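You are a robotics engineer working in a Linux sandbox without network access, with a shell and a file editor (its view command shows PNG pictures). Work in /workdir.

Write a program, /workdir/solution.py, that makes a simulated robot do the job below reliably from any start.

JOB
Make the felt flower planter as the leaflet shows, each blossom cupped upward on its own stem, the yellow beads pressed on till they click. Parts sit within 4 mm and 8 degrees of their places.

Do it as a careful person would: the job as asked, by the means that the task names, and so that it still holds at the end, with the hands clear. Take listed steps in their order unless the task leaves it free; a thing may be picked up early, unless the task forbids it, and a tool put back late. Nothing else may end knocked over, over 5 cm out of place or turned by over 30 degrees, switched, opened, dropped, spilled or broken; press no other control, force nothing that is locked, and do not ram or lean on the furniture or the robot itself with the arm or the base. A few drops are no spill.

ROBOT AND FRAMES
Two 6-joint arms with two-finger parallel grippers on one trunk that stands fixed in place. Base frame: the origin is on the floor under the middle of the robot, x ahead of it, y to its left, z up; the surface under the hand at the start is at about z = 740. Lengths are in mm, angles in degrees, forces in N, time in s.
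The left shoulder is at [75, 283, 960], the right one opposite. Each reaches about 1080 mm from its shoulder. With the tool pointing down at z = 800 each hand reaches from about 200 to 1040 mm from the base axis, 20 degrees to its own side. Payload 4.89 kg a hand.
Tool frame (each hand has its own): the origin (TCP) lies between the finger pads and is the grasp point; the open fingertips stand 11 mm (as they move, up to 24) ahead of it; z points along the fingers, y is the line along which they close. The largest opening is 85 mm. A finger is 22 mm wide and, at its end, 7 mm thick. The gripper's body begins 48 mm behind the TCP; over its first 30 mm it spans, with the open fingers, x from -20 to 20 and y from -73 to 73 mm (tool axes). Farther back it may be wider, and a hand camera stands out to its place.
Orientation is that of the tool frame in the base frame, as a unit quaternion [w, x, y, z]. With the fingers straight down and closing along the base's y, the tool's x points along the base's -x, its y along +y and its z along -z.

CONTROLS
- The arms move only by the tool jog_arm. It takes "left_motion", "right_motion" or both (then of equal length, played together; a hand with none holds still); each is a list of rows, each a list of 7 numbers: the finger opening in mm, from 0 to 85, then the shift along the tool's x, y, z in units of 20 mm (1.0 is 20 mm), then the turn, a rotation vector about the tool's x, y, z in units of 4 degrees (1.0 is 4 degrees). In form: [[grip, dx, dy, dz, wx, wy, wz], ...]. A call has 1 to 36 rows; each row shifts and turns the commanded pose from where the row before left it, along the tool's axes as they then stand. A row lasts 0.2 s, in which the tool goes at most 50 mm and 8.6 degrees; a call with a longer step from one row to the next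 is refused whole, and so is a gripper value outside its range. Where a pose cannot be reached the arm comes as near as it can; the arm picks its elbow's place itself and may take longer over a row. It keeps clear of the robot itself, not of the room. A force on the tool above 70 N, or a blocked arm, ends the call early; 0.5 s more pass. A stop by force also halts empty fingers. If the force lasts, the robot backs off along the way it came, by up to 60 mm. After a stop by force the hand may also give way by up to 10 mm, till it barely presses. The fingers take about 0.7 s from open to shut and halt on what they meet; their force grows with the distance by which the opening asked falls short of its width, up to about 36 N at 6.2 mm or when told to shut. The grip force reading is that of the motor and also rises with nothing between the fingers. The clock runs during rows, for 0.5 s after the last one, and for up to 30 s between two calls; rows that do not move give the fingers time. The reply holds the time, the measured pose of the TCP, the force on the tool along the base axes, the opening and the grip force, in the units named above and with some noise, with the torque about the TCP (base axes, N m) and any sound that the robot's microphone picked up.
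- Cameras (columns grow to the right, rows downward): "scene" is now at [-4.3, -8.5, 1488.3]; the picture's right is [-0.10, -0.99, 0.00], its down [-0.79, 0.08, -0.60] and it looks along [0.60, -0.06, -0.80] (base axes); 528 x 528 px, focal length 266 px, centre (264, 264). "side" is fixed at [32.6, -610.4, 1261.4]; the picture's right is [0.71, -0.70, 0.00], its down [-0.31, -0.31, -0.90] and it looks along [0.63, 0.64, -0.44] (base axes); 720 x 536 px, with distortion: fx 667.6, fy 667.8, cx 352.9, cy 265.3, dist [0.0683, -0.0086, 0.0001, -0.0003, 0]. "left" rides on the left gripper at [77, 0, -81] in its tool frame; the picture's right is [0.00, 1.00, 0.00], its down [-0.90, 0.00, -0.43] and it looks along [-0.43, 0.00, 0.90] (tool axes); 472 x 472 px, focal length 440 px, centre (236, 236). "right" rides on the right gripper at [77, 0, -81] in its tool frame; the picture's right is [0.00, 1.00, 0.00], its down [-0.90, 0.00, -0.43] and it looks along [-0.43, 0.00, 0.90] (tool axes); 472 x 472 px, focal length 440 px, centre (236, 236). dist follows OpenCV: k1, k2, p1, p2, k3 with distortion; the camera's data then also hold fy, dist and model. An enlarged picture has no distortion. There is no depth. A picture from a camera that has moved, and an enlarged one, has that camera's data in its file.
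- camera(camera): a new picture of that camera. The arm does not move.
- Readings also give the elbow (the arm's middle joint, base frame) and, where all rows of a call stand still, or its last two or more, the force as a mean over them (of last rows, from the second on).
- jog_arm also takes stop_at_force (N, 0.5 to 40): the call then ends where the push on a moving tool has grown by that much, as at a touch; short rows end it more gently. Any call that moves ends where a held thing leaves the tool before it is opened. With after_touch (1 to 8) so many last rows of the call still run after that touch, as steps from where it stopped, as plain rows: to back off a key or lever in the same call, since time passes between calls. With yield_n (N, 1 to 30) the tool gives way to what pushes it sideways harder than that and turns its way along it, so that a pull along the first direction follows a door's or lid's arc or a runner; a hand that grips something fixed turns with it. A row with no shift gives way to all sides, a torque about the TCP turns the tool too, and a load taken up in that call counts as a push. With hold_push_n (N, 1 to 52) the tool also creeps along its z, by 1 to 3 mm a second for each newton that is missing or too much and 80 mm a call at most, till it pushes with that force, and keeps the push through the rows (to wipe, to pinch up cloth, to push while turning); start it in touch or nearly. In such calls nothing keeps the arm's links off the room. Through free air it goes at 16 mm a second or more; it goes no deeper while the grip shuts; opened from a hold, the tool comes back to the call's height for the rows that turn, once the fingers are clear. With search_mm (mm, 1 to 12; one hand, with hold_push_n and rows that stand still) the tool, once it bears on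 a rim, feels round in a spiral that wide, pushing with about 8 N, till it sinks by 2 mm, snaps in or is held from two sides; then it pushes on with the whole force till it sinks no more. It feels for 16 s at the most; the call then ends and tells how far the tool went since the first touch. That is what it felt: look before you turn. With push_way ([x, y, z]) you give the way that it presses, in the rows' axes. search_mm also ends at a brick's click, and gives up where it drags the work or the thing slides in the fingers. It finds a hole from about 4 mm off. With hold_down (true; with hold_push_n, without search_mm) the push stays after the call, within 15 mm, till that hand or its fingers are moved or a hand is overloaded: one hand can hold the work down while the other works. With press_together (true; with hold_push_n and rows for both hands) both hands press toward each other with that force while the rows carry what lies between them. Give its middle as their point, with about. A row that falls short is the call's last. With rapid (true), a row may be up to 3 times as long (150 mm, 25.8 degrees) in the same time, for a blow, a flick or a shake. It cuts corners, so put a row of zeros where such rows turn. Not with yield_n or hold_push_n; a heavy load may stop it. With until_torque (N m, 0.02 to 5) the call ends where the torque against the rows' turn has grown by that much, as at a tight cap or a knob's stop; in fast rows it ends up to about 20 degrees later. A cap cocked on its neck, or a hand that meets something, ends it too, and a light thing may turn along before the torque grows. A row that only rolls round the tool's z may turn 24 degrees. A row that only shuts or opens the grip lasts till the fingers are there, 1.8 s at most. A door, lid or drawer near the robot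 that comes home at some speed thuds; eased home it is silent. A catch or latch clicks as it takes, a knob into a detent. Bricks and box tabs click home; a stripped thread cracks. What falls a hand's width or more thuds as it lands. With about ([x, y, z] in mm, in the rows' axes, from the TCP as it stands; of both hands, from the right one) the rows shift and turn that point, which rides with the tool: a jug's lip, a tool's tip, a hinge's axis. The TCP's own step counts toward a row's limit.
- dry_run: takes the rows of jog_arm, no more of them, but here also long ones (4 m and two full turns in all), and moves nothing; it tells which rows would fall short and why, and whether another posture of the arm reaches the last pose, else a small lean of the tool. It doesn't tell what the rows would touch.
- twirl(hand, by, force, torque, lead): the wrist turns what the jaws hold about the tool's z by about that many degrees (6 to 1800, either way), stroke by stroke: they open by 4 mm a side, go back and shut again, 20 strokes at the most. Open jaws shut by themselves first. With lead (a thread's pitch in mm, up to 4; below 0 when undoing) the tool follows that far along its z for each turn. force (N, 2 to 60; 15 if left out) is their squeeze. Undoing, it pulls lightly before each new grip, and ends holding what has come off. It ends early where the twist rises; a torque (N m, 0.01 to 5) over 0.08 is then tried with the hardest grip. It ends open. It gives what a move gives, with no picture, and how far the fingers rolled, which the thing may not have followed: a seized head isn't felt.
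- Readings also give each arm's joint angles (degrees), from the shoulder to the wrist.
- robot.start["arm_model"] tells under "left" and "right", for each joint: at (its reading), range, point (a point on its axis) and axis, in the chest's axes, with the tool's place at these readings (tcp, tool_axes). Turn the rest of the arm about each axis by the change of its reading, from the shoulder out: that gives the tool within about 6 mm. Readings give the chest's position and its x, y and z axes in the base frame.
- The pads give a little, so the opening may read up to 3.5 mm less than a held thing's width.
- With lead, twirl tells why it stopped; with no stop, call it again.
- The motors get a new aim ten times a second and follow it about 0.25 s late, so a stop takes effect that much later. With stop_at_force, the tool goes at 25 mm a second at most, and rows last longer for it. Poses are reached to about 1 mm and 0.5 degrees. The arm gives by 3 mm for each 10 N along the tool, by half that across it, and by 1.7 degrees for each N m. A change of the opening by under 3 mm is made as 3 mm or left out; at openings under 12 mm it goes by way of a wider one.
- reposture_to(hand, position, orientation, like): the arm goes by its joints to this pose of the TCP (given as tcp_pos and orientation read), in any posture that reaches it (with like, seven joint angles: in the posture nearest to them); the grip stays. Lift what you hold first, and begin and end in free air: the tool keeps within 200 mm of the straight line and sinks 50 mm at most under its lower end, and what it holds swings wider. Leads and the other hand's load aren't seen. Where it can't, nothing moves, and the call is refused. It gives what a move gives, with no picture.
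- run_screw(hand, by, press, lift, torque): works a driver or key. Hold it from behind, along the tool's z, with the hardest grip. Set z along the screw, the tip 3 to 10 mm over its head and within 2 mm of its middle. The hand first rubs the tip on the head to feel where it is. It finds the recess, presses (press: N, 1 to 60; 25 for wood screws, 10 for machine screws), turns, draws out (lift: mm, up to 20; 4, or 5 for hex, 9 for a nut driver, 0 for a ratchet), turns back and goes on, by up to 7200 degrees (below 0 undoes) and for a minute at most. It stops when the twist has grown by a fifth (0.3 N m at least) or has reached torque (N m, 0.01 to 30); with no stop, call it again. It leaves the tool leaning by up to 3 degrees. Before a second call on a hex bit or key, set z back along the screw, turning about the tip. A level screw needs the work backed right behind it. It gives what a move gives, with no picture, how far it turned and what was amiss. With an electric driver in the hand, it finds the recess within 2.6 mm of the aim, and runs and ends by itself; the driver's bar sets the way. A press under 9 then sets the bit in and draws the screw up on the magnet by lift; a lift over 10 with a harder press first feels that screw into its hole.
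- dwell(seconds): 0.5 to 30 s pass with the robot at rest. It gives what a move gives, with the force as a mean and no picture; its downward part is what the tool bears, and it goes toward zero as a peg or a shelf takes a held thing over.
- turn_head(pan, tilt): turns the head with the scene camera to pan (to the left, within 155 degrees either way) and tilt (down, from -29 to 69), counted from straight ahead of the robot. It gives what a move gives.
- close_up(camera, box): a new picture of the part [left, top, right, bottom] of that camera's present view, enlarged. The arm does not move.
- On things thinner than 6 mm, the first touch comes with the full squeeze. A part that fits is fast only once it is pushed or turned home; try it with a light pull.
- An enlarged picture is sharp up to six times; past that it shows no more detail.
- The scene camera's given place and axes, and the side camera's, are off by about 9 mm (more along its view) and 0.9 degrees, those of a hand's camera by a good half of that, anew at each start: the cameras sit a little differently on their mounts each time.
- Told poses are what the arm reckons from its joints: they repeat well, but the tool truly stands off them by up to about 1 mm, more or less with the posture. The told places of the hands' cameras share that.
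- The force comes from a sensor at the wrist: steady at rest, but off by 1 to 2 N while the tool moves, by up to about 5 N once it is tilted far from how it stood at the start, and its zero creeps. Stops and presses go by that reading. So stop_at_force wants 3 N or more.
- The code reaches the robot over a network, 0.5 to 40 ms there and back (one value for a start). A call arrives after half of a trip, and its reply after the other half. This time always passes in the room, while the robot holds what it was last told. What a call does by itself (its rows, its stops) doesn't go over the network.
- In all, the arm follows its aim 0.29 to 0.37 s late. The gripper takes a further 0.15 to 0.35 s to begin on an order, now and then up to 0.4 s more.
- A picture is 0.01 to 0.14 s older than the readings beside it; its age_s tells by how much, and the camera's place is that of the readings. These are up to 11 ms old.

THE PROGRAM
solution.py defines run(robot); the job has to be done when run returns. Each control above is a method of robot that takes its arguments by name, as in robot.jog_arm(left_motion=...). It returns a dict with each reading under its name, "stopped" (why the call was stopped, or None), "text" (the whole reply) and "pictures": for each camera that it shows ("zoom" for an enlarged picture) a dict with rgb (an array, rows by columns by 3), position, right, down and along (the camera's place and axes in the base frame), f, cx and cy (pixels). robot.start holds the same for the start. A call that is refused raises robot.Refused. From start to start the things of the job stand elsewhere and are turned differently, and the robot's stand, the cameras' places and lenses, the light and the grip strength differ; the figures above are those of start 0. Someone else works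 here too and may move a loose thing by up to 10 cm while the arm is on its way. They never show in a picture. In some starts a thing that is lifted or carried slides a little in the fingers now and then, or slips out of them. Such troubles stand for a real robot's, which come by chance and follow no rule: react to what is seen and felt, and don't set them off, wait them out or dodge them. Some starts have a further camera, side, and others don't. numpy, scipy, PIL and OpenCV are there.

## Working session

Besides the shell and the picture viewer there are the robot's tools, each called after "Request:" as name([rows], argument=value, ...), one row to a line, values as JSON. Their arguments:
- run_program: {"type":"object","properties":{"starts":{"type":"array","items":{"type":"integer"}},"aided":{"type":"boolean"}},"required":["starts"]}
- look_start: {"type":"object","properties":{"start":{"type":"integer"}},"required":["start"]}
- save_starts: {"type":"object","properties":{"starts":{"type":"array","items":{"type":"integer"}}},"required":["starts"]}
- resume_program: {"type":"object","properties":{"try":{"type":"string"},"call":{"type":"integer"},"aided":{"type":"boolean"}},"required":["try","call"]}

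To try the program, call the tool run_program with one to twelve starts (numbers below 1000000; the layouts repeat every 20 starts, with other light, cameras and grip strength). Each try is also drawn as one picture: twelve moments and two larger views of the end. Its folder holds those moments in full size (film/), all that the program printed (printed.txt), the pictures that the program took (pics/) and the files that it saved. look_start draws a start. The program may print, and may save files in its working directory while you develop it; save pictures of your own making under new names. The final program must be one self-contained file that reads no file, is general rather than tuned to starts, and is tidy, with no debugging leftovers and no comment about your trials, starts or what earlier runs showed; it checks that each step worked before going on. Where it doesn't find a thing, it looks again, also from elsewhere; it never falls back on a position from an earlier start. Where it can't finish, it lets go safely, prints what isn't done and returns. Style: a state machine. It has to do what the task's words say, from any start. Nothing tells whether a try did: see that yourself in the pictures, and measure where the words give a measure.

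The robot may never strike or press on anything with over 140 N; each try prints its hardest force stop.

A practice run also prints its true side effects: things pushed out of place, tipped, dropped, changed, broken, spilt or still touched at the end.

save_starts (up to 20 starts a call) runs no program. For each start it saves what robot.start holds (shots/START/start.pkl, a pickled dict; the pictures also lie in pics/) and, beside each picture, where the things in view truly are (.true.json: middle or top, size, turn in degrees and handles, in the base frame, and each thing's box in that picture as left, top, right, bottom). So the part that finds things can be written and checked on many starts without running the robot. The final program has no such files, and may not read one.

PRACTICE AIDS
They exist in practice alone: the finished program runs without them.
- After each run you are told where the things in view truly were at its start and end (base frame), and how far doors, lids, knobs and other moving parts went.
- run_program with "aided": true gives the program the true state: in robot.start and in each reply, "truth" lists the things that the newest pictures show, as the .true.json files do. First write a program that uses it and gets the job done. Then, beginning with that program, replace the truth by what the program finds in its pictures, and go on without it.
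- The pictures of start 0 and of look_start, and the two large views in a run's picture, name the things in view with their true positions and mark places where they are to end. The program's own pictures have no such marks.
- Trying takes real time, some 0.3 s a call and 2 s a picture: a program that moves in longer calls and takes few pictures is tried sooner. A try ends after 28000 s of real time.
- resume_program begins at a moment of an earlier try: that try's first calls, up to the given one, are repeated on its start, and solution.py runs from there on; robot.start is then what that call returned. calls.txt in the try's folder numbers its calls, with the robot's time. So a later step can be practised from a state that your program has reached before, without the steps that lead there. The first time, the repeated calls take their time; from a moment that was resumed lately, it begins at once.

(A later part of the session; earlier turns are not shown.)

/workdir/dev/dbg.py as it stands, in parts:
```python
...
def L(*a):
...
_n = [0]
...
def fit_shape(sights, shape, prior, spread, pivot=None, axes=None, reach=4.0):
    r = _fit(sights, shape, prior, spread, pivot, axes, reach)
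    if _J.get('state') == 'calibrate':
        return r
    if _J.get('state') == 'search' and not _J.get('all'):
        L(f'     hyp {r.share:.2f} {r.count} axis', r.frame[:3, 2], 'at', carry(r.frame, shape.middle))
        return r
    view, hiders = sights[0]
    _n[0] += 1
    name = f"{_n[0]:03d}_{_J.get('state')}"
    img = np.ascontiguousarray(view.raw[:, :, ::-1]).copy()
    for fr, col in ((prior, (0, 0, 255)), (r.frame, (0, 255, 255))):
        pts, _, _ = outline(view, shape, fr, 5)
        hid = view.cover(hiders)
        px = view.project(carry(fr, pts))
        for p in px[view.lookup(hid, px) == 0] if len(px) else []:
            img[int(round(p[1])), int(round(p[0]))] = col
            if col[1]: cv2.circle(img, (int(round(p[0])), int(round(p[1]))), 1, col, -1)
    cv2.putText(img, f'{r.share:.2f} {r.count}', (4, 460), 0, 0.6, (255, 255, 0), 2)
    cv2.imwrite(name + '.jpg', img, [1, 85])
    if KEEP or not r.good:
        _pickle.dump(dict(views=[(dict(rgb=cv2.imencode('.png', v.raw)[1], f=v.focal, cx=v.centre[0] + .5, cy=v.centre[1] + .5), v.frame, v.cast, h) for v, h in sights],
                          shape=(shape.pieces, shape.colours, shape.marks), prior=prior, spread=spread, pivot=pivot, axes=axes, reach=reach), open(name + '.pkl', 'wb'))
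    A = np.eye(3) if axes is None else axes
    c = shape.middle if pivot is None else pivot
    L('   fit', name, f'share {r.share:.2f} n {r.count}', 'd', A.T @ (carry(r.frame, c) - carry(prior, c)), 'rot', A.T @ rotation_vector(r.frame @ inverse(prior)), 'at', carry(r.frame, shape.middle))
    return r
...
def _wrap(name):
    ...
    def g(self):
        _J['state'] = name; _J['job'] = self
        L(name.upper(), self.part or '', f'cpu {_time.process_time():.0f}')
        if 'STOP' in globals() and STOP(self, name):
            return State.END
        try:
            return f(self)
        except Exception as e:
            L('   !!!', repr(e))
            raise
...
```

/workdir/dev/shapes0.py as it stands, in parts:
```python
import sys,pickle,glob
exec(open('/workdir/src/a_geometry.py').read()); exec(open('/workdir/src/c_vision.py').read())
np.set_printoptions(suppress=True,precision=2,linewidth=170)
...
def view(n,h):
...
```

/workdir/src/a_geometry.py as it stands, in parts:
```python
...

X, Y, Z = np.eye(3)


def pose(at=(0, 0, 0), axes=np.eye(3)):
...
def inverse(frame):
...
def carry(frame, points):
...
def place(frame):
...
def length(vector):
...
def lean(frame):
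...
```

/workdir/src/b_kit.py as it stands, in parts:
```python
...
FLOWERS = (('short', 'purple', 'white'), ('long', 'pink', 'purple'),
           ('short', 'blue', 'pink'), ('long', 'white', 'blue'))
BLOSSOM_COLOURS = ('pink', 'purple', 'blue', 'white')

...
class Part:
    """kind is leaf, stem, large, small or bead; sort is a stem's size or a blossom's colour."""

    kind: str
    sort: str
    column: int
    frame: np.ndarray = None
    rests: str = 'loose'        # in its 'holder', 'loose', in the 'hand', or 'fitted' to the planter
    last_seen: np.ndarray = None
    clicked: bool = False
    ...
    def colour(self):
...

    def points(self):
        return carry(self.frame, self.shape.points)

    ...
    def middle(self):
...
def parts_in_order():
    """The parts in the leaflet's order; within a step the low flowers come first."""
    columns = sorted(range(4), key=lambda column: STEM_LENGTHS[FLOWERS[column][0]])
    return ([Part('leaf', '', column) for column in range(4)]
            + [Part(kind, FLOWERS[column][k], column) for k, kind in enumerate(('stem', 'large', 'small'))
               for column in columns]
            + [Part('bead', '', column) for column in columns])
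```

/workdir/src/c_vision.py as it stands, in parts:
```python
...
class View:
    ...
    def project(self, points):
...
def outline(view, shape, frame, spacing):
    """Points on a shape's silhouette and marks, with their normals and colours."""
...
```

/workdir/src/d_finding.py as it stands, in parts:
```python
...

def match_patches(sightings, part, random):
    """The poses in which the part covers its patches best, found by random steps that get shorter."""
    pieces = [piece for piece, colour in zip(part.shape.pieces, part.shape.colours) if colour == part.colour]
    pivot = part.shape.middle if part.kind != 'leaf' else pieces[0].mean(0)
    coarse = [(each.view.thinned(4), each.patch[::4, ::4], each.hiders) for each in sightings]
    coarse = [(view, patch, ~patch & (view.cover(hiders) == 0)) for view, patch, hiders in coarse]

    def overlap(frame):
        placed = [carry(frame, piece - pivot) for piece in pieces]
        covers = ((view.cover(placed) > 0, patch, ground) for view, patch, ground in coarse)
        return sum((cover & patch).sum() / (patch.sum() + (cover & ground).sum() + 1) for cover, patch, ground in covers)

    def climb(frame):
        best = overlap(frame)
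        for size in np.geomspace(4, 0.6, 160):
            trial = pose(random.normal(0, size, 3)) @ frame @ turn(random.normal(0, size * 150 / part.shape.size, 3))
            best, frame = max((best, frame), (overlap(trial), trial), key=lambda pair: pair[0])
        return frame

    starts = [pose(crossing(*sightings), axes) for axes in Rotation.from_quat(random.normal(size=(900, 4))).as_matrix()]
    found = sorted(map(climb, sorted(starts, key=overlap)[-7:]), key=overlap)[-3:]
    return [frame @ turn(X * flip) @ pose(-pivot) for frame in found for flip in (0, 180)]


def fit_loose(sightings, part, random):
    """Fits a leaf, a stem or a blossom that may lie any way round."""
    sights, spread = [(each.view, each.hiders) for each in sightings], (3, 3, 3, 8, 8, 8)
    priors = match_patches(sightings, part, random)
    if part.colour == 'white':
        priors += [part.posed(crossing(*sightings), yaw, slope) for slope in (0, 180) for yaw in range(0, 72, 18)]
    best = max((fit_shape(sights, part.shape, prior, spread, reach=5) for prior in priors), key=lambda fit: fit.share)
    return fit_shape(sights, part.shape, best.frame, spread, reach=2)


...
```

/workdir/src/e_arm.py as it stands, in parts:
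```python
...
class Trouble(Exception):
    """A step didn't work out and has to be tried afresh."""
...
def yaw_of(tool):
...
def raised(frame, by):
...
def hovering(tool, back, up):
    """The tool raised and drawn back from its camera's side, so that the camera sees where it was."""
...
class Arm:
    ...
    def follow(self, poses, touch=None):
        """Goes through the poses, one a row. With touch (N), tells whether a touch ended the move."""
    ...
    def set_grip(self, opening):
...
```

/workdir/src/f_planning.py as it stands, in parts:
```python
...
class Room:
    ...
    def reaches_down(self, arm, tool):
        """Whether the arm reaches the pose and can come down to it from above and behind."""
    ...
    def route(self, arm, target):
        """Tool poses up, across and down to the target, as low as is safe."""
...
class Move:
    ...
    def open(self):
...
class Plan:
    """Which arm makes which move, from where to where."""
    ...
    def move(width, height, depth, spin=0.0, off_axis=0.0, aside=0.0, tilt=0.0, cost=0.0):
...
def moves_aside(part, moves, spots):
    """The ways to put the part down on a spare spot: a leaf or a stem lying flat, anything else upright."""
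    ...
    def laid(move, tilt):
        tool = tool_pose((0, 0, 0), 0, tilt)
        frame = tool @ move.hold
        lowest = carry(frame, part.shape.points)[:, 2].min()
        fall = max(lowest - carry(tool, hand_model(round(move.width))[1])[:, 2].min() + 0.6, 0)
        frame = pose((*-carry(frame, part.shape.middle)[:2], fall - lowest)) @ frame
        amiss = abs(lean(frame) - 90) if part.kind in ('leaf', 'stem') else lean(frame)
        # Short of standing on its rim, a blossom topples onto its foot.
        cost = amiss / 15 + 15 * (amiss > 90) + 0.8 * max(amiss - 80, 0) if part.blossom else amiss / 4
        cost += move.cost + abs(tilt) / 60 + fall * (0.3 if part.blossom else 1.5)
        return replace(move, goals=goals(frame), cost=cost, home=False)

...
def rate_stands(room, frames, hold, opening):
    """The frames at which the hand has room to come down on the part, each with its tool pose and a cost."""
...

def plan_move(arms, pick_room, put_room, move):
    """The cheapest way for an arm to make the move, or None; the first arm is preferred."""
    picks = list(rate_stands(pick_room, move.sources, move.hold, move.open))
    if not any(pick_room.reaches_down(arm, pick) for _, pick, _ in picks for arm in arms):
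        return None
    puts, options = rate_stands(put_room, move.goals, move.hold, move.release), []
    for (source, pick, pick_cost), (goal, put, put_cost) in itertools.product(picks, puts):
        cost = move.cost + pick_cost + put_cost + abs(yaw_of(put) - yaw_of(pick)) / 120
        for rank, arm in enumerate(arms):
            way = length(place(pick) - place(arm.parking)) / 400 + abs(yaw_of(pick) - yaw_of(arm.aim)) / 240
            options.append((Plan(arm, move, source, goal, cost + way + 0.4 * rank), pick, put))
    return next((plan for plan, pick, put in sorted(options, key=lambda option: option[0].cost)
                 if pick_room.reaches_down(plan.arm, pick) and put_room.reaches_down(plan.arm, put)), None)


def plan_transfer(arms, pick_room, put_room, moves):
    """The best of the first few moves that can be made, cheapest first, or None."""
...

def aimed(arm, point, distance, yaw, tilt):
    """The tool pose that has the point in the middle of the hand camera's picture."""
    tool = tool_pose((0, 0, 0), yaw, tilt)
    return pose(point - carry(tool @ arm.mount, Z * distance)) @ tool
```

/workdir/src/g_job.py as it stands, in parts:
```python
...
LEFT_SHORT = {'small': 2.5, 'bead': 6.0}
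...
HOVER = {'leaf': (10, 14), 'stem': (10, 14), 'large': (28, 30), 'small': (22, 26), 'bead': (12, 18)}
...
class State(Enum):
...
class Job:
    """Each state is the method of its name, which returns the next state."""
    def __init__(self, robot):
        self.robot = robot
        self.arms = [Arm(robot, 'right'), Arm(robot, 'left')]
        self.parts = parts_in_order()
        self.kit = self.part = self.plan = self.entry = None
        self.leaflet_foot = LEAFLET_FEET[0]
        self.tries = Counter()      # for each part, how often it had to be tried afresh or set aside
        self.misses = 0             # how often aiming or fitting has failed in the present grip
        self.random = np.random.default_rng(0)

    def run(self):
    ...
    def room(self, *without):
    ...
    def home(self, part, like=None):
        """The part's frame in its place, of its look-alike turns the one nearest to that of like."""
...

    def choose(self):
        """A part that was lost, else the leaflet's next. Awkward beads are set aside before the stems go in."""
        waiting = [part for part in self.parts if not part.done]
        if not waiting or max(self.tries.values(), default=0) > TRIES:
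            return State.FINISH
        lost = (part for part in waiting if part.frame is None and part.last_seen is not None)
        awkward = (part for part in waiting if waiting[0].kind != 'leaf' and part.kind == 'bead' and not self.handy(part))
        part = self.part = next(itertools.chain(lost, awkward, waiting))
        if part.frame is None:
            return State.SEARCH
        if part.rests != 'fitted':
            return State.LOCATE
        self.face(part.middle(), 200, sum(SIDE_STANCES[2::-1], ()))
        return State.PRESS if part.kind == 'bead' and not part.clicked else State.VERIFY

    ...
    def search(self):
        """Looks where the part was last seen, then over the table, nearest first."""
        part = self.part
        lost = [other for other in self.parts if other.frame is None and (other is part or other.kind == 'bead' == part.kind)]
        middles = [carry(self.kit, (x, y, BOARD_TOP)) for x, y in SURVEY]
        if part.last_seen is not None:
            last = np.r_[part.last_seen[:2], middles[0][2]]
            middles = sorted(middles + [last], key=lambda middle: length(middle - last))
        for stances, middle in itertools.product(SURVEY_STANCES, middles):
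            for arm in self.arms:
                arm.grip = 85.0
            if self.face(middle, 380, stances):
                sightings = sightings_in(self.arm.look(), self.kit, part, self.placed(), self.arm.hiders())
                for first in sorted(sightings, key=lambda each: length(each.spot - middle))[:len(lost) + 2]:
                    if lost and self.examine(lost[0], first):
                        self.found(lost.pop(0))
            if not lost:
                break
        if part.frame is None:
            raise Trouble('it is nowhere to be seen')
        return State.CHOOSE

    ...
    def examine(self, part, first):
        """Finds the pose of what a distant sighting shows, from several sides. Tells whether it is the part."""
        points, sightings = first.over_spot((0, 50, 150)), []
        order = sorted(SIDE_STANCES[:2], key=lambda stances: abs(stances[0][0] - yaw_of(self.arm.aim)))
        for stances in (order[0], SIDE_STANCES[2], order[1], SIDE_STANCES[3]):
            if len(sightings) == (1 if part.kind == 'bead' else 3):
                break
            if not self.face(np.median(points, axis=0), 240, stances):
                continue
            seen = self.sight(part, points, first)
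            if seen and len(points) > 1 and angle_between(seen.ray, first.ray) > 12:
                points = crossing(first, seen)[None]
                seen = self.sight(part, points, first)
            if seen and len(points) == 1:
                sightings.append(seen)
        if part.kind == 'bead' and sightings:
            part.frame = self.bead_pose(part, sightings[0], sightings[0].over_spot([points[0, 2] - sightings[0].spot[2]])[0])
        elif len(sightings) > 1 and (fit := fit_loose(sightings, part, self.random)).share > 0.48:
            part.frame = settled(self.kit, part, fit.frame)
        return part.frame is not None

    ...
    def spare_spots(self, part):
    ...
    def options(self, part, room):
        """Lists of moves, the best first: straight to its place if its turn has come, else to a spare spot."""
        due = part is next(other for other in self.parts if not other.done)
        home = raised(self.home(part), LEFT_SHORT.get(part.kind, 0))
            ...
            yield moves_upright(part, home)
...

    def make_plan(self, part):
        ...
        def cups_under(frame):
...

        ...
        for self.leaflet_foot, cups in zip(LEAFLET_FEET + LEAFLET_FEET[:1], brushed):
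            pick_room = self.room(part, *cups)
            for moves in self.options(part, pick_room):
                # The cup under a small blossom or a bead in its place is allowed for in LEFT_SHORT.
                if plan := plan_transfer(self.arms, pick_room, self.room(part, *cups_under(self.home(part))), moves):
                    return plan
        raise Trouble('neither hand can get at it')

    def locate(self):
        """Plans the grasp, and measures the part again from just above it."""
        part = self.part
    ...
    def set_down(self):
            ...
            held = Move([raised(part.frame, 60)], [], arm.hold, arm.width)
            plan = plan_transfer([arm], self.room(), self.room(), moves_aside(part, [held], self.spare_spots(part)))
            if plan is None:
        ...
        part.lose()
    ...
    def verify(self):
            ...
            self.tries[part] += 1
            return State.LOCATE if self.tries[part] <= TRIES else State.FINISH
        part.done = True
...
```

```bash
cd /workdir; python3 - <<'EOF'
p='src/f_planning.py'; s=open(p).read()
a=s.index('def plan_move('); b=s.index('def aimed(')
s=s[:a]+'''class Planner:
    """Chooses among moves. The first arm is preferred; variety adds chance to the costs, for trying another way."""

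    def __init__(self, arms, pick_room, put_room, variety=0.0):
        self.arms, self.pick_room, self.put_room, self.variety = arms, pick_room, put_room, variety

    def chance(self):
        return RANDOM.uniform(0, self.variety)

    def plan(self, move):
        """The cheapest way for an arm to make the move, or None."""
        picks = list(rate_stands(self.pick_room, move.sources, move.hold, move.open))
        if not any(self.pick_room.reaches_down(arm, pick) for _, pick, _ in picks for arm in self.arms):
            return None
        puts, options = rate_stands(self.put_room, move.goals, move.hold, move.release), []
        for (source, pick, pick_cost), (goal, put, put_cost) in itertools.product(picks, puts):
            cost = move.cost + pick_cost + put_cost + abs(yaw_of(put) - yaw_of(pick)) / 120
            for rank, arm in enumerate(self.arms):
                way = length(place(pick) - place(arm.parking)) / 400 + abs(yaw_of(pick) - yaw_of(arm.aim)) / 240
                options.append((Plan(arm, move, source, goal, cost + way + 0.4 * rank + self.chance()), pick, put))
        return next((plan for plan, pick, put in sorted(options, key=lambda option: option[0].cost)
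                     if self.pick_room.reaches_down(plan.arm, pick) and self.put_room.reaches_down(plan.arm, put)), None)

    def best(self, moves):
        """The best of the first few moves that can be made, cheapest first, or None."""
        plans = map(self.plan, sorted(moves, key=lambda move: move.cost + self.chance()))
        return min(itertools.islice(filter(None, plans), 6), key=lambda plan: plan.cost + self.chance(), default=None)


'''+s[b:]
open(p,'w').write(s)

p='src/a_geometry.py'; s=open(p).read()
s=s.replace("X, Y, Z = np.eye(3)\n","X, Y, Z = np.eye(3)\nRANDOM = np.random.default_rng(0)\n")
open(p,'w').write(s)

p='src/d_finding.py'; s=open(p).read()
s=s.replace("def match_patches(sightings, part, random):","def match_patches(sightings, part):").replace("def fit_loose(sightings, part, random):","def fit_loose(sightings, part):").replace("match_patches(sightings, part, random)","match_patches(sightings, part)").replace("random.normal(","RANDOM.normal(")
open(p,'w').write(s)

p='src/b_kit.py'; s=open(p).read()
s=s.replace('''    def points(self):
        return carry(self.frame''','''    def bears(self, other):
        """Whether the other part belongs on top of this one."""
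        return self.column == other.column and self.kind != 'leaf' and KINDS.index(self.kind) < KINDS.index(other.kind)

    def points(self):
        return carry(self.frame''')
s=s.replace("BLOSSOM_COLOURS = (","KINDS = ('leaf', 'stem', 'large', 'small', 'bead')\nBLOSSOM_COLOURS = (")
s=s.replace('''"""kind is leaf, stem, large, small or bead; sort is a stem's size or a blossom's colour."""''','''"""kind is one of KINDS; sort is a stem's size or a blossom's colour."""''')
s=s.replace('''            + [Part(kind, FLOWERS[column][k], column) for k, kind in enumerate(('stem', 'large', 'small'))
               for column in columns]
''','''            + [Part(kind, FLOWERS[column][k], column) for k, kind in enumerate(KINDS[1:4]) for column in columns]
''')
open(p,'w').write(s)

p='src/g_job.py'; s=open(p).read()
s=s.replace("        self.random = np.random.default_rng(0)\n","")
s=s.replace("fit_loose(sightings, part, self.random)","fit_loose(sightings, part)")
s=s.replace('''    def choose(self):
        """A part that was lost, else the leaflet's next. Awkward beads are set aside before the stems go in."""
        waiting = [part for part in self.parts if not part.done]
        if not waiting or max(self.tries.values(), default=0) > TRIES:
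            return State.FINISH
''','''    def waiting(self):
        """The parts still to be fitted, without those that are given up and those that belong on top of them."""
        left = [part for part in self.parts if not part.done]
        given_up = [part for part in left if self.tries[part] > TRIES]
        return [part for part in left if not any(other is part or other.bears(part) for other in given_up)]

    def choose(self):
        """A part that was lost, else the leaflet's next. Awkward beads are set aside before the stems go in."""
        waiting = self.waiting()
        if not waiting:
            return State.FINISH
''')
s=s.replace("due = part is next(other for other in self.parts if not other.done)","due = part is self.waiting()[0]")
s=s.replace('''            pick_room = self.room(part, *cups)
            for moves in self.options(part, pick_room):
                # The cup under a small blossom or a bead in its place is allowed for in LEFT_SHORT.
                if plan := plan_transfer(self.arms, pick_room, self.room(part, *cups_under(self.home(part))), moves):
                    return plan
''','''            # The cup under a small blossom or a bead in its place is allowed for in LEFT_SHORT.
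            put_room = self.room(part, *cups_under(self.home(part)))
            planner = Planner(self.arms, self.room(part, *cups), put_room, variety=max(self.tries[part] - 2, 0) / 2)
            for moves in self.options(part, planner.pick_room):
                if plan := planner.best(moves):
                    return plan
''')
s=s.replace("plan = plan_transfer([arm], self.room(), self.room(), moves_aside(part, [held], self.spare_spots(part)))","plan = Planner([arm], self.room(), self.room()).best(moves_aside(part, [held], self.spare_spots(part)))")
s=s.replace("return State.LOCATE if self.tries[part] <= TRIES else State.FINISH","return State.LOCATE if self.tries[part] <= TRIES else State.CHOOSE")
s=s.replace("""        lost = [other for other in self.parts if other.frame is None and (other is part or other.kind == 'bead' == part.kind)]
""","""        alike = [other for other in self.parts if other.kind == 'bead'] if part.kind == 'bead' else [part]
        lost = [other for other in alike if other.frame is None]
""")
open(p,'w').write(s)

p='dev/dbg.py'; s=open(p).read()
s=s.replace("""        if 'STOP' in globals()""","""        if name in ('locate', 'search', 'set_down', 'recover'):
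            _n[0] += 1
            idx = lambda p: None if p is None else self.parts.index(p)
            _pickle.dump(dict(kit=self.kit, part=idx(self.part), tries={idx(k): v for k, v in self.tries.items()}, foot=self.leaflet_foot,
                              arms=[dict(name=a.name, mount=a.mount, bias=a.bias, grip=a.grip, cast=a.cast, aim=a.aim, hold=a.hold, width=a.width, load=idx(a.load)) for a in self.arms],
                              parts=[(p.frame, p.rests, p.last_seen, p.done, p.clicked) for p in self.parts]), open(f'{_n[0]:03d}_{name}.job', 'wb'))
        if 'STOP' in globals()""")
s=s.replace("""        L(f'     hyp {r.share:.2f} {r.count} axis', r.frame[:3, 2], 'at', carry(r.frame, shape.middle))
        return r""","""        return r""")
s+='''_ex = Job.examine
def _exm(self, part, first):
    L('   examine', part, first.spot, f'area {first.area:.0f}')
    r = _ex(self, part, first)
    L('   ->', r, *((part.middle(), 'axis', part.frame[:3, 2]) if r else ()))
    return r
Job.examine = _exm
_fl = fit_loose
def fit_loose(sightings, part):
    r = _fl(sightings, part)
    ims = []
    for s in sightings:
        img = np.ascontiguousarray(s.view.raw[:, :, ::-1]).copy()
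        for p in s.view.project(carry(r.frame, outline(s.view, part.shape, r.frame, 5)[0])):
            cv2.circle(img, (int(round(p[0])), int(round(p[1]))), 1, (0, 0, 255), -1)
        ims.append(img)
    _n[0] += 1
    cv2.imwrite(f'{_n[0]:03d}_loose.jpg', np.hstack(ims), [1, 85])
    L(f'   loose {_n[0]:03d} share {r.share:.2f} n {r.count}')
    return r
_mp = Job.make_plan
def _mkp(self, part):
    p = _mp(self, part)
    put = p.goal @ inverse(p.move.hold)
    L(f'   plan {p.arm.name} home {p.move.home} width {p.move.width:.1f} cost {p.cost:.1f} pick yaw {yaw_of(p.pick):.0f} tilt {180 - lean(p.pick):.0f} put yaw {yaw_of(put):.0f} tilt {180 - lean(put):.0f} lean {lean(p.source):.0f}->{lean(p.goal):.0f} foot {self.leaflet_foot}')
    return p
Job.make_plan = _mkp
'''
open(p,'w').write(s)
EOF
cat > dev/t4.py <<'EOF'

# lets parts fall on their way, to practise the recovery
_aim = Job.aim
_dropped = set()
def _aimdrop(self):
    part, arm = self.part, self.arm
    rng = np.random.default_rng([int(abs(self.robot.start['pictures']['scene']['position'][0]) * 100), self.parts.index(part)])
    if part in _dropped or rng.uniform() > DROP.get(part.kind, 0):
        return _aim(self)
    _dropped.add(part)
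    entry = pose(carry(self.home(part), Z * part.travel), self.plan.goal[:3, :3])
    way = self.room().route(arm, raised(hovering(entry @ inverse(arm.hold), *HOVER[part.kind]), 10))
    arm.follow(way[:rng.integers(1, len(way) + 1)])
    grip = arm.grip
    L('   DROP', part, place(arm.tool @ arm.hold))
    print('DROP', part)
    arm.set_grip(arm.opening + 9)
    arm.set_grip(grip)
    raise Trouble('dropped on purpose')
Job.aim = _aimdrop
DROP = dict(leaf=0.4, stem=0.4, large=0.4, small=0.4, bead=0.4)
KEEP = False
TRIES = 8
EOF
cat > dev/show.sh <<'EOF'
#!/bin/bash
# show.sh run_folder : the log without plain moves
grep -v "^ *[0-9.]* *[lr] [0-9]* *\[" /workdir/runs/$1/log.txt | cut -c1-${2:-200}
EOF
chmod +x dev/show.sh; dev/build.sh; python3 dev/undefined.py | grep -v "attrs read not"; cd dev; python3 kin.py 11; cd ..; dev/build.sh dev/dbg.py dev/t4.py
```

```text
1841 solution.py
undefined {}
once ['search', 'set_down', '__post_init__', 'finish', '__str__', 'recover', 'choose', 'locate', 'insert', 'find_kit', 'calibrate', 'verify']
attrs never read set()
long [344, 761, 962, 1111, 1197, 1286, 1508, 1554, 1587]
start 11 [ 655.  -150.   783.3]
   long stem of flower 4: left cpu 3.0 tilt 14 yaw 90 put 90 home True foot 188.0
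The planter is finished.
   time 366 cpu 26
1978 solution.py
```

Request:
run_program(starts=[0,4])

```text
start 0: the program ran to its end; ended at 1069 s after 588 calls; force stops 1, the hardest at 70 N; side effects: none; picture: runs/015_start0/film.png
truly, at the start (base frame, mm): short stem middle [690.0, 260.0, 802.0], turned -90.0 degrees; felt leaf middle [690.0, 40.0, 786.0], turned -90.0 degrees; large purple blossom middle [520.0, 241.0, 764.0], turned -90.0 degrees; small white blossom middle [590.0, -329.0, 764.0], turned -90.0 degrees; long stem middle [690.0, 212.0, 819.0], turned -90.0 degrees; felt leaf middle [690.0, -20.0, 786.0], turned -90.0 degrees; large pink blossom middle [608.0, 241.0, 764.0], turned -90.0 degrees; small purple blossom middle [515.0, -251.0, 764.0], turned -90.0 degrees; short stem middle [690.0, 116.0, 802.0], turned -90.0 degrees; felt leaf middle [690.0, -80.0, 786.0], turned -90.0 degrees; large blue blossom middle [520.0, 153.0, 764.0], turned -90.0 degrees; small pink blossom middle [590.0, -251.0, 764.0], turned -90.0 degrees; long stem middle [690.0, 164.0, 819.0], turned -90.0 degrees; felt leaf middle [690.0, -140.0, 786.0], turned -90.0 degrees; large white blossom middle [608.0, 153.0, 764.0], turned -90.0 degrees; small blue blossom middle [515.0, -329.0, 764.0], turned -90.0 degrees
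truly, at the end (base frame, mm): short stem middle [573.0, 55.0, 816.0], turned -90.0 degrees; felt leaf middle [533.0, 55.0, 804.0], turned -90.0 degrees; large purple blossom middle [559.0, 123.0, 754.0], turned -106.0 degrees; small white blossom middle [590.0, -329.0, 764.0], turned -90.0 degrees; long stem middle [575.0, -16.0, 833.0], turned -93.0 degrees; felt leaf middle [533.0, -15.0, 804.0], turned -91.0 degrees; large pink blossom middle [577.0, -20.0, 893.0], turned -89.0 degrees; small purple blossom middle [597.0, -27.0, 900.0], turned -94.0 degrees; short stem middle [573.0, -85.0, 816.0], turned -90.0 degrees; felt leaf middle [533.0, -85.0, 804.0], turned -91.0 degrees; large blue blossom middle [573.0, -86.0, 858.0], turned -90.0 degrees; small pink blossom middle [573.0, -86.0, 861.0], turned -90.0 degrees; long stem middle [573.0, -155.0, 833.0], turned -90.0 degrees; felt leaf middle [533.0, -155.0, 804.0], turned 91.0 degrees; large white blossom middle [574.0, -157.0, 893.0], turned -90.0 degrees; small blue blossom middle [573.0, -157.0, 896.0], turned -90.0 degrees
DROP leaf of flower 4
leaf of flower 4: dropped on purpose
leaf of flower 4: the left arm fell short of its aim
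leaf of flower 4: the left arm fell short of its aim
leaf of flower 4: the left arm fell short of its aim
leaf of flower 4: the left arm was stopped: stopped in row 2 (left hand): the force on the tool passed its limit at 70 N (the readings are from after the stop); the commanded pose is now the measured one
leaf of flower 4: the left arm fell short of its aim
DROP long stem of flower 2
long stem of flower 2: dropped on purpose
DROP large purple blossom of flower 1
large purple blossom of flower 1: dropped on purpose
large purple blossom of flower 1: neither hand can get at it
large purple blossom of flower 1: neither hand can get at it
large purple blossom of flower 1: neither hand can get at it
large purple blossom of flower 1: neither hand can get at it
large purple blossom of flower 1: neither hand can get at it
large purple blossom of flower 1: neither hand can get at it
large purple blossom of flower 1: neither hand can get at it
large purple blossom of flower 1: neither hand can get at it
large blue blossom of flower 3: it is not where it was
DROP small pink blossom of flower 3
small pink blossom of flower 3: dropped on purpose
DROP small purple blossom of flower 2
small purple blossom of flower 2: dropped on purpose
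large pink blossom of flower 2: it is not seen in its place
large pink blossom of flower 2: it is 5 mm and 2 degrees off
large pink blossom of flower 2: it is 5 mm and 4 degrees off
large pink blossom of flower 2: it is 5 mm and 6 degrees off
large pink blossom of flower 2: it is 5 mm and 4 degrees off
large pink blossom of flower 2: it is 5 mm and 4 degrees off
large pink blossom of flower 2: it is 4 mm and 2 degrees off
large pink blossom of flower 2: it is 5 mm and 4 degrees off
large pink blossom of flower 2: it is 5 mm and 3 degrees off
DROP bead of flower 4
bead of flower 4: dropped on purpose
Not done: large purple blossom of flower 1, large pink blossom of flower 2, small white blossom of flower 1, small purple blossom of flower 2, bead of flower 1, bead of flower 2

start 4: the program ran to its end; ended at 1117 s after 681 calls; force stops 1, the hardest at 70 N; side effects: none; picture: runs/015_start4/film.png
truly, at the start (base frame, mm): short stem middle [740.0, 260.0, 802.0], turned -90.0 degrees; felt leaf middle [740.0, 40.0, 786.0], turned -90.0 degrees; large purple blossom middle [570.0, 241.0, 764.0], turned -90.0 degrees; small white blossom middle [640.0, -329.0, 764.0], turned -90.0 degrees; long stem middle [740.0, 212.0, 819.0], turned -90.0 degrees; felt leaf middle [740.0, -20.0, 786.0], turned -90.0 degrees; large pink blossom middle [658.0, 241.0, 764.0], turned -90.0 degrees; small purple blossom middle [565.0, -251.0, 764.0], turned -90.0 degrees; short stem middle [740.0, 116.0, 802.0], turned -90.0 degrees; felt leaf middle [740.0, -80.0, 786.0], turned -90.0 degrees; large blue blossom middle [570.0, 153.0, 764.0], turned -90.0 degrees; small pink blossom middle [640.0, -251.0, 764.0], turned -90.0 degrees; long stem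 middle [740.0, 164.0, 819.0], turned -90.0 degrees; felt leaf middle [740.0, -140.0, 786.0], turned -90.0 degrees; large white blossom middle [658.0, 153.0, 764.0], turned -90.0 degrees; small blue blossom middle [565.0, -329.0, 764.0], turned -90.0 degrees
truly, at the end (base frame, mm): short stem middle [623.0, 55.0, 816.0], turned -90.0 degrees; felt leaf middle [583.0, 55.0, 804.0], turned -90.0 degrees; large purple blossom middle [624.0, 54.0, 858.0], turned -90.0 degrees; small white blossom middle [623.0, 54.0, 861.0], turned -91.0 degrees; long stem middle [623.0, -15.0, 833.0], turned -90.0 degrees; felt leaf middle [583.0, -15.0, 804.0], turned -91.0 degrees; large pink blossom middle [624.0, -17.0, 893.0], turned -91.0 degrees; small purple blossom middle [623.0, -16.0, 896.0], turned -91.0 degrees; short stem middle [623.0, -85.0, 816.0], turned -90.0 degrees; felt leaf middle [583.0, -85.0, 804.0], turned 89.0 degrees; large blue blossom middle [623.0, -87.0, 858.0], turned -90.0 degrees; small pink blossom middle [623.0, -86.0, 861.0], turned -89.0 degrees; long stem middle [623.0, -155.0, 833.0], turned -89.0 degrees; felt leaf middle [469.0, -169.0, 745.0], turned 0.0 degrees; large white blossom middle [623.0, -156.0, 893.0], turned -91.0 degrees; small blue blossom middle [623.0, -154.0, 896.0], turned 55.0 degrees
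DROP leaf of flower 1
leaf of flower 1: dropped on purpose
leaf of flower 1: the left arm fell short of its aim
leaf of flower 1: the left arm fell short of its aim
leaf of flower 1: the left arm fell short of its aim
leaf of flower 1: it stopped 20 mm short
DROP leaf of flower 2
leaf of flower 2: dropped on purpose
leaf of flower 2: the left arm fell short of its aim
leaf of flower 2: the left arm fell short of its aim
leaf of flower 2: the left arm fell short of its aim
leaf of flower 2: the left arm fell short of its aim
leaf of flower 2: the left arm fell short of its aim
DROP leaf of flower 3
leaf of flower 3: dropped on purpose
leaf of flower 3: the left arm fell short of its aim
leaf of flower 3: the left arm fell short of its aim
leaf of flower 3: the left arm fell short of its aim
leaf of flower 3: the left arm was stopped: stopped in row 2 (left hand): the force on the tool passed its limit at 70 N (the readings are from after the stop); the commanded pose is now the measured one
leaf of flower 3: the left arm fell short of its aim
DROP leaf of flower 4
leaf of flower 4: dropped on purpose
leaf of flower 4: it is not seen in the fingers
leaf of flower 4: it is not seen in the fingers
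leaf of flower 4: it is not seen in the fingers
leaf of flower 4: it is not seen in the fingers
leaf of flower 4: it is not seen in the fingers
DROP small pink blossom of flower 3
small pink blossom of flower 3: dropped on purpose
large white blossom of flower 4: it is 5 mm and 13 degrees off
large white blossom of flower 4: it is 4 mm and 5 degrees off
large white blossom of flower 4: it is 5 mm and 6 degrees off
large white blossom of flower 4: it is 5 mm and 7 degrees off
large white blossom of flower 4: it is 4 mm and 5 degrees off
large white blossom of flower 4: it is 4 mm and 5 degrees off
large white blossom of flower 4: it is 4 mm and 4 degrees off
DROP small blue blossom of flower 4
small blue blossom of flower 4: dropped on purpose
DROP bead of flower 2
bead of flower 2: dropped on purpose
Not done: leaf of flower 4
```

```bash
cd /workdir; ls runs | tail -3; awk '/DROP leaf of flower 4/{f=1} f{print; n++} n>75{exit}' runs/015_start0/log.txt | cut -c1-210
```

```text
014_start11
015_start0
015_start4
  110.1    DROP leaf of flower 4 [ 533.61 -164.79  806.57]
  111.3       l 1  [ 533.61 -165.27  868.75] yaw -89.6 tilt 0.2 open 10.8 gf 0.1 F [-0.7, -0.5, -0.4] 
  112.8       l 1  [ 533.61 -165.27  868.75] yaw -89.6 tilt 0.2 open 2.4 gf 29.6 F [-0.3, -0.5, -0.3] 
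  112.8 RECOVER leaf of flower 4 cpu 11
  112.8 AIM leaf of flower 4 cpu 11
  113.8       l 2  [ 534.42 -165.67  868.75] yaw -89.6 tilt 0.3 open 2.4 gf 30.8 F [-1.0, 1.8, 18.8] 
  113.8    !!! Trouble('the left arm fell short of its aim')
  113.8 RECOVER leaf of flower 4 cpu 11
  113.8 AIM leaf of flower 4 cpu 11
  114.8       l 2  [ 534.52 -166.57  868.65] yaw -89.6 tilt 0.8 open 2.4 gf 30.4 F [-1.1, 2.7, 33.8] 
  114.8    !!! Trouble('the left arm fell short of its aim')
  114.8 RECOVER leaf of flower 4 cpu 11
  114.8 AIM leaf of flower 4 cpu 11
  115.9       l 2  [ 534.22 -167.47  868.15] yaw -89.6 tilt 1.3 open 2.4 gf 30.4 F [-0.6, 0.4, 49.6] 
  115.9    !!! Trouble('the left arm fell short of its aim')
  115.9 RECOVER leaf of flower 4 cpu 11
  115.9 AIM leaf of flower 4 cpu 11
  116.9       l 2  [ 535.03 -168.17  866.25] yaw -89.6 tilt 0.9 open 2.4 gf 29.8 F [-0.5, 0.2, 1.8] ['stops so far: 1, the hardest at 70 N', 'stopped in row 2 (left hand): the force on the tool passed its limit
  116.9    !!! Trouble('the left arm was stopped: stopped in row 2 (left hand): the force on the tool passed its limit at 70 N (the readings are from after the stop); the commanded pose is now the measured one'
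  116.9 RECOVER leaf of flower 4 cpu 11
  116.9 AIM leaf of flower 4 cpu 11
  118.0       l 2  [ 533.92 -167.47  866.05] yaw -89.6 tilt 1.1 open 2.4 gf 30.2 F [-0.2, -3.4, 13.1] ['stops so far: 1, the hardest at 70 N']
  118.0    !!! Trouble('the left arm fell short of its aim')
  118.0 RECOVER leaf of flower 4 cpu 11
  118.0 SET_DOWN leaf of flower 4 cpu 12
  126.2       l 35  [ 419.31 -143.71  779.85] yaw 90.5 tilt 61.7 open 2.4 gf 30.3 F [1.7, 1.0, -1.0] ['stops so far: 1, the hardest at 70 N']
  127.2       l 4 {'stop_at_force': 4.0} [ 419.31 -143.51  779.45] yaw 90.4 tilt 61.9 open 2.4 gf 29.7 F [1.7, -0.5, -0.8] ['stops so far: 1, the hardest at 70 N', "stopped in row 2 (left hand): the force on th
  128.4       l 1  [ 419.31 -143.51  779.55] yaw 90.3 tilt 61.4 open 16.1 gf 0.1 F [1.1, 0.4, -2.1] ['stops so far: 1, the hardest at 70 N']
  129.8       l 4  [419.5  -99.41 803.45] yaw 90.4 tilt 61.5 open 16.1 gf 0.1 F [1.2, 0.3, -2.3] ['stops so far: 1, the hardest at 70 N']
  129.8 CHOOSE leaf of flower 4 cpu 12
  129.8 SEARCH leaf of flower 4 cpu 12
  134.7       l 21  [ 421.41  538.51 1003.45] yaw -0.2 tilt 0.4 open 85.1 gf 0.0 F [-0.9, -0.6, -0.1] ['stops so far: 1, the hardest at 70 N']
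  137.6       r 11  [ 377.2 -167.  1030.5] yaw 0.1 tilt 10.0 open 85.1 gf 0.0 F [0.1, -1.9, 0.3] ['stops so far: 1, the hardest at 70 N']
  137.6    examine leaf of flower 4 [ 422.92 -171.85  740.27] area 372
  140.7       r 12  [ 400.6 -200.2  933. ] yaw 75.0 tilt 0.3 open 85.1 gf 0.0 F [0.0, -0.3, -0.1] ['stops so far: 1, the hardest at 70 N']
  144.0       r 12  [ 376.6 -170.9  895.2] yaw -0.2 tilt 4.9 open 85.1 gf 0.0 F [-0.1, -0.4, -0.5] ['stops so far: 1, the hardest at 70 N']
  146.9       r 11  [ 412.  -143.5  898.1] yaw -74.8 tilt 0.1 open 85.1 gf 0.0 F [0.0, -0.8, -0.3] ['stops so far: 1, the hardest at 70 N']
  146.9    loose 041 share 0.67 n 813
  146.9    -> True [ 418.5  -182.96  750.89] axis [0.   0.97 0.22]
  146.9 CHOOSE leaf of flower 4 cpu 17
  146.9 LOCATE leaf of flower 4 cpu 17
  146.9    plan right home True width 4.0 cost 10.5 pick yaw 80 tilt 53 put yaw 90 tilt 25 lean 77->0 foot 188.0
  158.6       r 27  [ 414.2 -157.9  826.5] yaw 79.5 tilt 53.4 open 20.0 gf 0.0 F [-3.8, -2.1, -3.1] ['stops so far: 1, the hardest at 70 N']
  158.6    fit 043_locate share 0.75 n 189 d [ 0.01 -0.1  -0.02] rot [ 0.33 -4.35 -0.8 ] at [ 418.51 -183.05  750.87]
  158.6 PICK leaf of flower 4 cpu 19
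  162.0       r 13 {'stop_at_force': 4.0} [ 415.6 -158.   770. ] yaw 78.6 tilt 53.4 open 20.0 gf 0.1 F [-2.7, -1.9, -3.6] ['stops so far: 1, the hardest at 70 N']
  163.2       r 1  [ 415.6 -157.9  770. ] yaw 78.6 tilt 53.4 open 2.4 gf 29.8 F [-2.6, -2.0, -3.6] ['stops so far: 1, the hardest at 70 N']
  164.4       r 3  [ 415.5 -157.8  794. ] yaw 78.7 tilt 53.2 open 2.4 gf 30.0 F [-3.1, -1.2, -3.8] ['stops so far: 1, the hardest at 70 N']
  164.4 AIM leaf of flower 4 cpu 19
  168.3       r 16  [ 533.8 -158.2  862.4] yaw 90.0 tilt 24.5 open 2.4 gf 30.3 F [0.4, 1.4, -0.4] ['stops so far: 1, the hardest at 70 N']
  168.3    fit 044_aim share 0.67 n 117 d [-0.19 -0.65  0.01] rot [-0.22  0.5   0.59] at [ 533.85 -144.97  811.15]
  168.3    fit 045_aim share 0.71 n 55 d [ 0.49 -0.1  -0.01] rot [0. 0. 0.] at [ 533.58 -155.23  783.26]
  168.3 INSERT leaf of flower 4 cpu 19
  169.8       r 3  [ 533.2 -168.3  852.9] yaw 90.7 tilt 25.0 open 2.4 gf 30.5 F [1.2, 1.2, 0.4] ['stops so far: 1, the hardest at 70 N']
  172.8       r 11 {'stop_at_force': 4.0} [ 533.4 -168.4  833.3] yaw 90.7 tilt 25.0 open 2.4 gf 30.3 F [0.7, 1.9, 1.2] ['stops so far: 1, the hardest at 70 N', "stopped in row 11 (right hand): the force on the 
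  174.0       r 1  [ 533.4 -168.4  833.3] yaw 90.7 tilt 25.0 open 16.1 gf 0.1 F [0.9, 2.0, 0.7] ['stops so far: 1, the hardest at 70 N']
  175.2       r 3  [ 533.4 -168.6  888.2] yaw 90.6 tilt 24.9 open 16.1 gf 0.0 F [1.1, 0.8, -1.1] ['stops so far: 1, the hardest at 70 N']
  175.2 CHOOSE leaf of flower 4 cpu 19
  179.1       r 16  [ 511.2 -154.2  910.5] yaw 0.2 tilt 4.7 open 16.1 gf 0.1 F [0.0, -0.5, -1.1] ['stops so far: 1, the hardest at 70 N']
  179.1 VERIFY leaf of flower 4 cpu 19
  179.1    fit 046_verify share 0.96 n 160 d [ 1.13  0.27 -1.39] rot [-0.02 -0.33  0.79] at [ 533.95 -154.85  816.38]
  179.1 CHOOSE leaf of flower 4 cpu 19
  179.1 SEARCH bead of flower 1 cpu 19
  181.2       r 6  [ 572.  -270.5 1030.9] yaw 0.2 tilt 10.2 open 85.1 gf 0.1 F [-0.2, -0.4, -0.1] ['stops so far: 1, the hardest at 70 N']
  181.2    examine bead of flower 1 [ 634.96 -202.16  749.27] area 146
  184.3       r 12  [ 610.3 -240.9  942. ] yaw 75.0 tilt 0.2 open 85.1 gf 0.2 F [-0.7, -1.0, 0.3] ['stops so far: 1, the hardest at 70 N']
  184.3    -> True [ 632.07 -204.28  756.53] axis [0. 0. 1.]
  184.3    examine bead of flower 3 [ 704.49 -262.41  749.27] area 161
  185.9       r 3  [ 669.5 -293.2  942.2] yaw 75.0 tilt 0.2 open 85.1 gf 0.1 F [0.1, 0.7, -0.4] ['stops so far: 1, the hardest at 70 N']
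  185.9    -> True [ 700.17 -263.12  756.53] axis [0. 0. 1.]
  185.9    examine bead of flower 2 [ 713.68 -312.6   749.27] area 164
  187.5       r 3  [ 678.1 -335.5  942.8] yaw 75.0 tilt 0.1 open 85.1 gf 0.0 F [0.0, -0.3, -0.5] ['stops so far: 1, the hardest at 70 N']
  187.5    -> True [ 709.39 -312.05  756.53] axis [0. 0. 1.]
  187.5    examine bead of flower 4 [ 468.36 -251.6   749.27] area 148
  189.8       r 7  [ 465.8 -282.6  942. ] yaw 75.0 tilt 0.1 open 85.1 gf 0.0 F [0.5, -0.3, -0.7] ['stops so far: 1, the hardest at 70 N']
  189.8    -> True [ 468.87 -252.06  756.52] axis [0. 0. 1.]
```

```bash
cd /workdir; dev/show.sh 015_start0 170 | awk '/DROP large purple/{f=1} f{print; n++} n>22{exit}'; echo ....; dev/show.sh 015_start0 170 | awk '/DROP small purple/{f=1} f{print; n++} n>62{exit}'; ls runs/015_start0/*.job | wc -l
```

```text
  371.8    DROP large purple blossom of flower 1 [570.69  64.12 908.66]
  374.8 RECOVER large purple blossom of flower 1 cpu 65
  377.9 CHOOSE large purple blossom of flower 1 cpu 65
  377.9 SEARCH large purple blossom of flower 1 cpu 65
  380.9    examine large purple blossom of flower 1 [561.23 129.04 749.27] area 2192
  390.4    loose 103 share 0.83 n 1149
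  390.4    -> True [558.9  128.27 754.83] axis [ 0. -0.  1.]
  390.4 CHOOSE large purple blossom of flower 1 cpu 72
  400.2 VERIFY leaf of flower 1 cpu 72
  400.2    fit 104_verify share 0.96 n 160 d [ 0.89 -0.18 -1.47] rot [-0.03 -0.22 -0.29] at [533.56  54.72 816.3 ]
  400.2 CHOOSE leaf of flower 1 cpu 72
  401.7 VERIFY leaf of flower 2 cpu 72
  401.7    fit 105_verify share 0.96 n 160 d [ 1.31 -0.1  -1.16] rot [-0.12 -0.31 -0.85] at [533.99 -15.14 816.61]
  401.7 CHOOSE leaf of flower 2 cpu 72
  404.4 VERIFY short stem of flower 1 cpu 73
  404.4    fit 106_verify share 0.85 n 235 d [0.22 0.14 0.72] rot [-0.09 -0.32 -0.52] at [572.73  55.15 826.48]
  404.4 CHOOSE short stem of flower 1 cpu 73
  406.5 VERIFY long stem of flower 2 cpu 73
  406.5    fit 107_verify share 0.85 n 332 d [-0.05 -0.01  0.06] rot [-0.16  0.32 -0.45] at [573.34 -14.88 843.32]
  406.5 CHOOSE long stem of flower 2 cpu 73
  406.5 LOCATE large purple blossom of flower 1 cpu 74
  406.5    !!! Trouble('neither hand can get at it')
  406.5 RECOVER large purple blossom of flower 1 cpu 85
....
  774.2    DROP small purple blossom of flower 2 [590.69 -28.09 938.96]
  776.6 RECOVER small purple blossom of flower 2 cpu 232
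  779.2 CHOOSE small purple blossom of flower 2 cpu 232
  779.2 SEARCH small purple blossom of flower 2 cpu 232
  781.2    examine small purple blossom of flower 2 [674.29 -22.41 749.27] area 2518
  790.7    loose 193 share 0.79 n 828
  790.7    -> True [598.53 -25.23 894.95] axis [ 0.05 -0.02  1.  ]
  790.7 CHOOSE small purple blossom of flower 2 cpu 236
  797.4 VERIFY leaf of flower 2 cpu 236
  797.4    fit 194_verify share 0.96 n 160 d [ 1.16 -0.04 -1.54] rot [-0.02 -0.24 -0.66] at [533.89 -15.16 816.23]
  797.4 CHOOSE leaf of flower 2 cpu 236
  798.8 VERIFY leaf of flower 3 cpu 236
  798.8    fit 195_verify share 0.96 n 161 d [ 0.93  0.07 -1.4 ] rot [ 0.04 -0.29 -0.69] at [533.7  -85.1  816.36]
  798.8 CHOOSE leaf of flower 3 cpu 236
  802.4 VERIFY short stem of flower 1 cpu 236
  802.4    fit 196_verify share 0.93 n 213 d [0.02 0.06 0.37] rot [-0.03 -0.04  2.07] at [572.83  55.   826.13]
  802.4 CHOOSE short stem of flower 1 cpu 237
  805.6 VERIFY large pink blossom of flower 2 cpu 237
  805.6    fit 197_verify share 0.53 n 394 d [ 2.27 -1.79  2.11] rot [ 5.01 16.36  2.14] at [576.78 -17.34 894.69]
  805.6    !!! Trouble('it is not seen in its place')
  805.6 RECOVER large pink blossom of flower 2 cpu 237
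  807.3 CHOOSE large pink blossom of flower 2 cpu 237
  807.3 SEARCH large pink blossom of flower 2 cpu 237
  808.5    examine large pink blossom of flower 2 [643.49 -16.76 749.27] area 3771
  817.5    loose 205 share 0.56 n 1149
  817.5    -> True [576.51 -16.98 895.44] axis [ 0.29 -0.08  0.95]
  817.5 CHOOSE large pink blossom of flower 2 cpu 241
  817.5 LOCATE large pink blossom of flower 2 cpu 242
  817.5    plan right home True width 54.6 cost 4.2 pick yaw 2 tilt 17 put yaw 0 tilt 0 lean 17->0 foot 188.0
  825.2    fit 207_locate share 0.73 n 437 d [-0.1  -0.39 -0.21] rot [ 0.15  0.52 -0.26] at [576.41 -17.37 895.23]
  825.2 PICK large pink blossom of flower 2 cpu 242
  828.6       r 13 {'stop_at_force': 4.0} [581.  -19.9 910.3] yaw 1.9 tilt 17.7 open 66.4 gf 0.1 F [1.4, -0.6, -0.1] ['stops so far: 1, the hardest at 70 N']
  832.0 AIM large pink blossom of flower 2 cpu 242
  833.5    fit 208_aim share 0.70 n 414 d [-0.05 -0.16  0.4 ] rot [-0.29  0.15  0.25] at [600.61 -15.23 939.66]
  833.5    fit 209_aim share 0.92 n 124 d [ 0.03 -0.01 -0.02] rot [ 0.08 -0.01 -0.  ] at [572.94 -15.26 880.75]
  833.5 INSERT large pink blossom of flower 2 cpu 242
  838.5       r 11 {'stop_at_force': 4.0} [573.3 -17.2 908.9] yaw 0.0 tilt 0.1 open 54.3 gf 20.4 F [1.4, 0.3, 1.4] ['stops so far: 1, the hardest at 70 N']
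  841.3 VERIFY large pink blossom of flower 2 cpu 242
  841.3    fit 210_verify share 0.73 n 441 d [ 3.45 -2.32  0.46] rot [ 0.92  1.79 -0.04] at [576.56 -17.51 893.29]
  841.3 LOCATE large pink blossom of flower 2 cpu 243
  841.3    plan right home True width 54.6 cost 3.8 pick yaw 0 tilt 2 put yaw 0 tilt 0 lean 2->0 foot 188.0
  842.8    fit 212_locate share 0.73 n 449 d [-0.33 -0.02 -0.37] rot [ 0.1   0.02 -0.03] at [576.23 -17.52 892.92]
  842.8 PICK large pink blossom of flower 2 cpu 243
  846.0       r 12 {'stop_at_force': 4.0} [577.2 -19.5 909. ] yaw 0.0 tilt 2.3 open 67.1 gf 0.0 F [1.1, -0.5, -0.6] ['stops so far: 1, the hardest at 70 N']
  849.3 AIM large pink blossom of flower 2 cpu 243
  850.3    fit 213_aim share 0.70 n 416 d [-0.33 -0.16  0.38] rot [-0.11 -0.06 -0.04] at [601.16 -15.89 938.25]
  850.3    fit 214_aim share 0.80 n 128 d [ 0.14 -0.   -0.01] rot [0.88 1.31 0.  ] at [575.77 -16.9  880.71]
  850.3 INSERT large pink blossom of flower 2 cpu 243
  855.2       r 11 {'stop_at_force': 4.0} [576.7 -19.  909. ] yaw -0.0 tilt 0.3 open 54.3 gf 21.1 F [0.1, 0.5, 1.9] ['stops so far: 1, the hardest at 70 N']
  857.6 VERIFY large pink blossom of flower 2 cpu 243
  857.6    fit 215_verify share 0.73 n 442 d [ 3.23 -2.2   0.39] rot [ 1.24  3.46 -0.08] at [576.5  -17.41 893.21]
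  857.6 LOCATE large pink blossom of flower 2 cpu 244
  857.6    plan right home True width 54.6 cost 4.1 pick yaw -0 tilt 4 put yaw 0 tilt 0 lean 4->0 foot 188.0
  859.8    fit 217_locate share 0.73 n 450 d [0.15 0.15 0.02] rot [0.19 0.09 0.07] at [576.65 -17.26 893.23]
  859.8 PICK large pink blossom of flower 2 cpu 244
  863.1       r 12 {'stop_at_force': 4.0} [577.2 -19.6 908.6] yaw 0.1 tilt 3.7 open 67.1 gf 0.1 F [1.6, -0.8, -0.2] ['stops so far: 1, the hardest at 70 N']
  866.3 AIM large pink blossom of flower 2 cpu 244
  867.4    fit 218_aim share 0.70 n 413 d [-0.02 -0.18  0.06] rot [ 0.28 -0.28 -0.28] at [600.49 -14.62 938.39]
  867.4    fit 219_aim share 0.77 n 126 d [ 0.17 -0.02 -0.01] rot [ 1.06  1.41 -0.  ] at [576.   -17.28 880.7 ]
  867.4 INSERT large pink blossom of flower 2 cpu 245
  873.6       r 11 {'stop_at_force': 4.0} [575.7 -18.9 908.5] yaw 0.1 tilt 0.6 open 54.3 gf 21.4 F [1.1, -0.1, -0.4] ['stops so far: 1, the hardest at 70 N', "stopped in 
  876.1 VERIFY large pink blossom of flower 2 cpu 245
  876.1    fit 220_verify share 0.73 n 438 d [ 3.04 -2.23  0.79] rot [3.3  5.41 0.12] at [576.5  -17.64 893.58]
78
```

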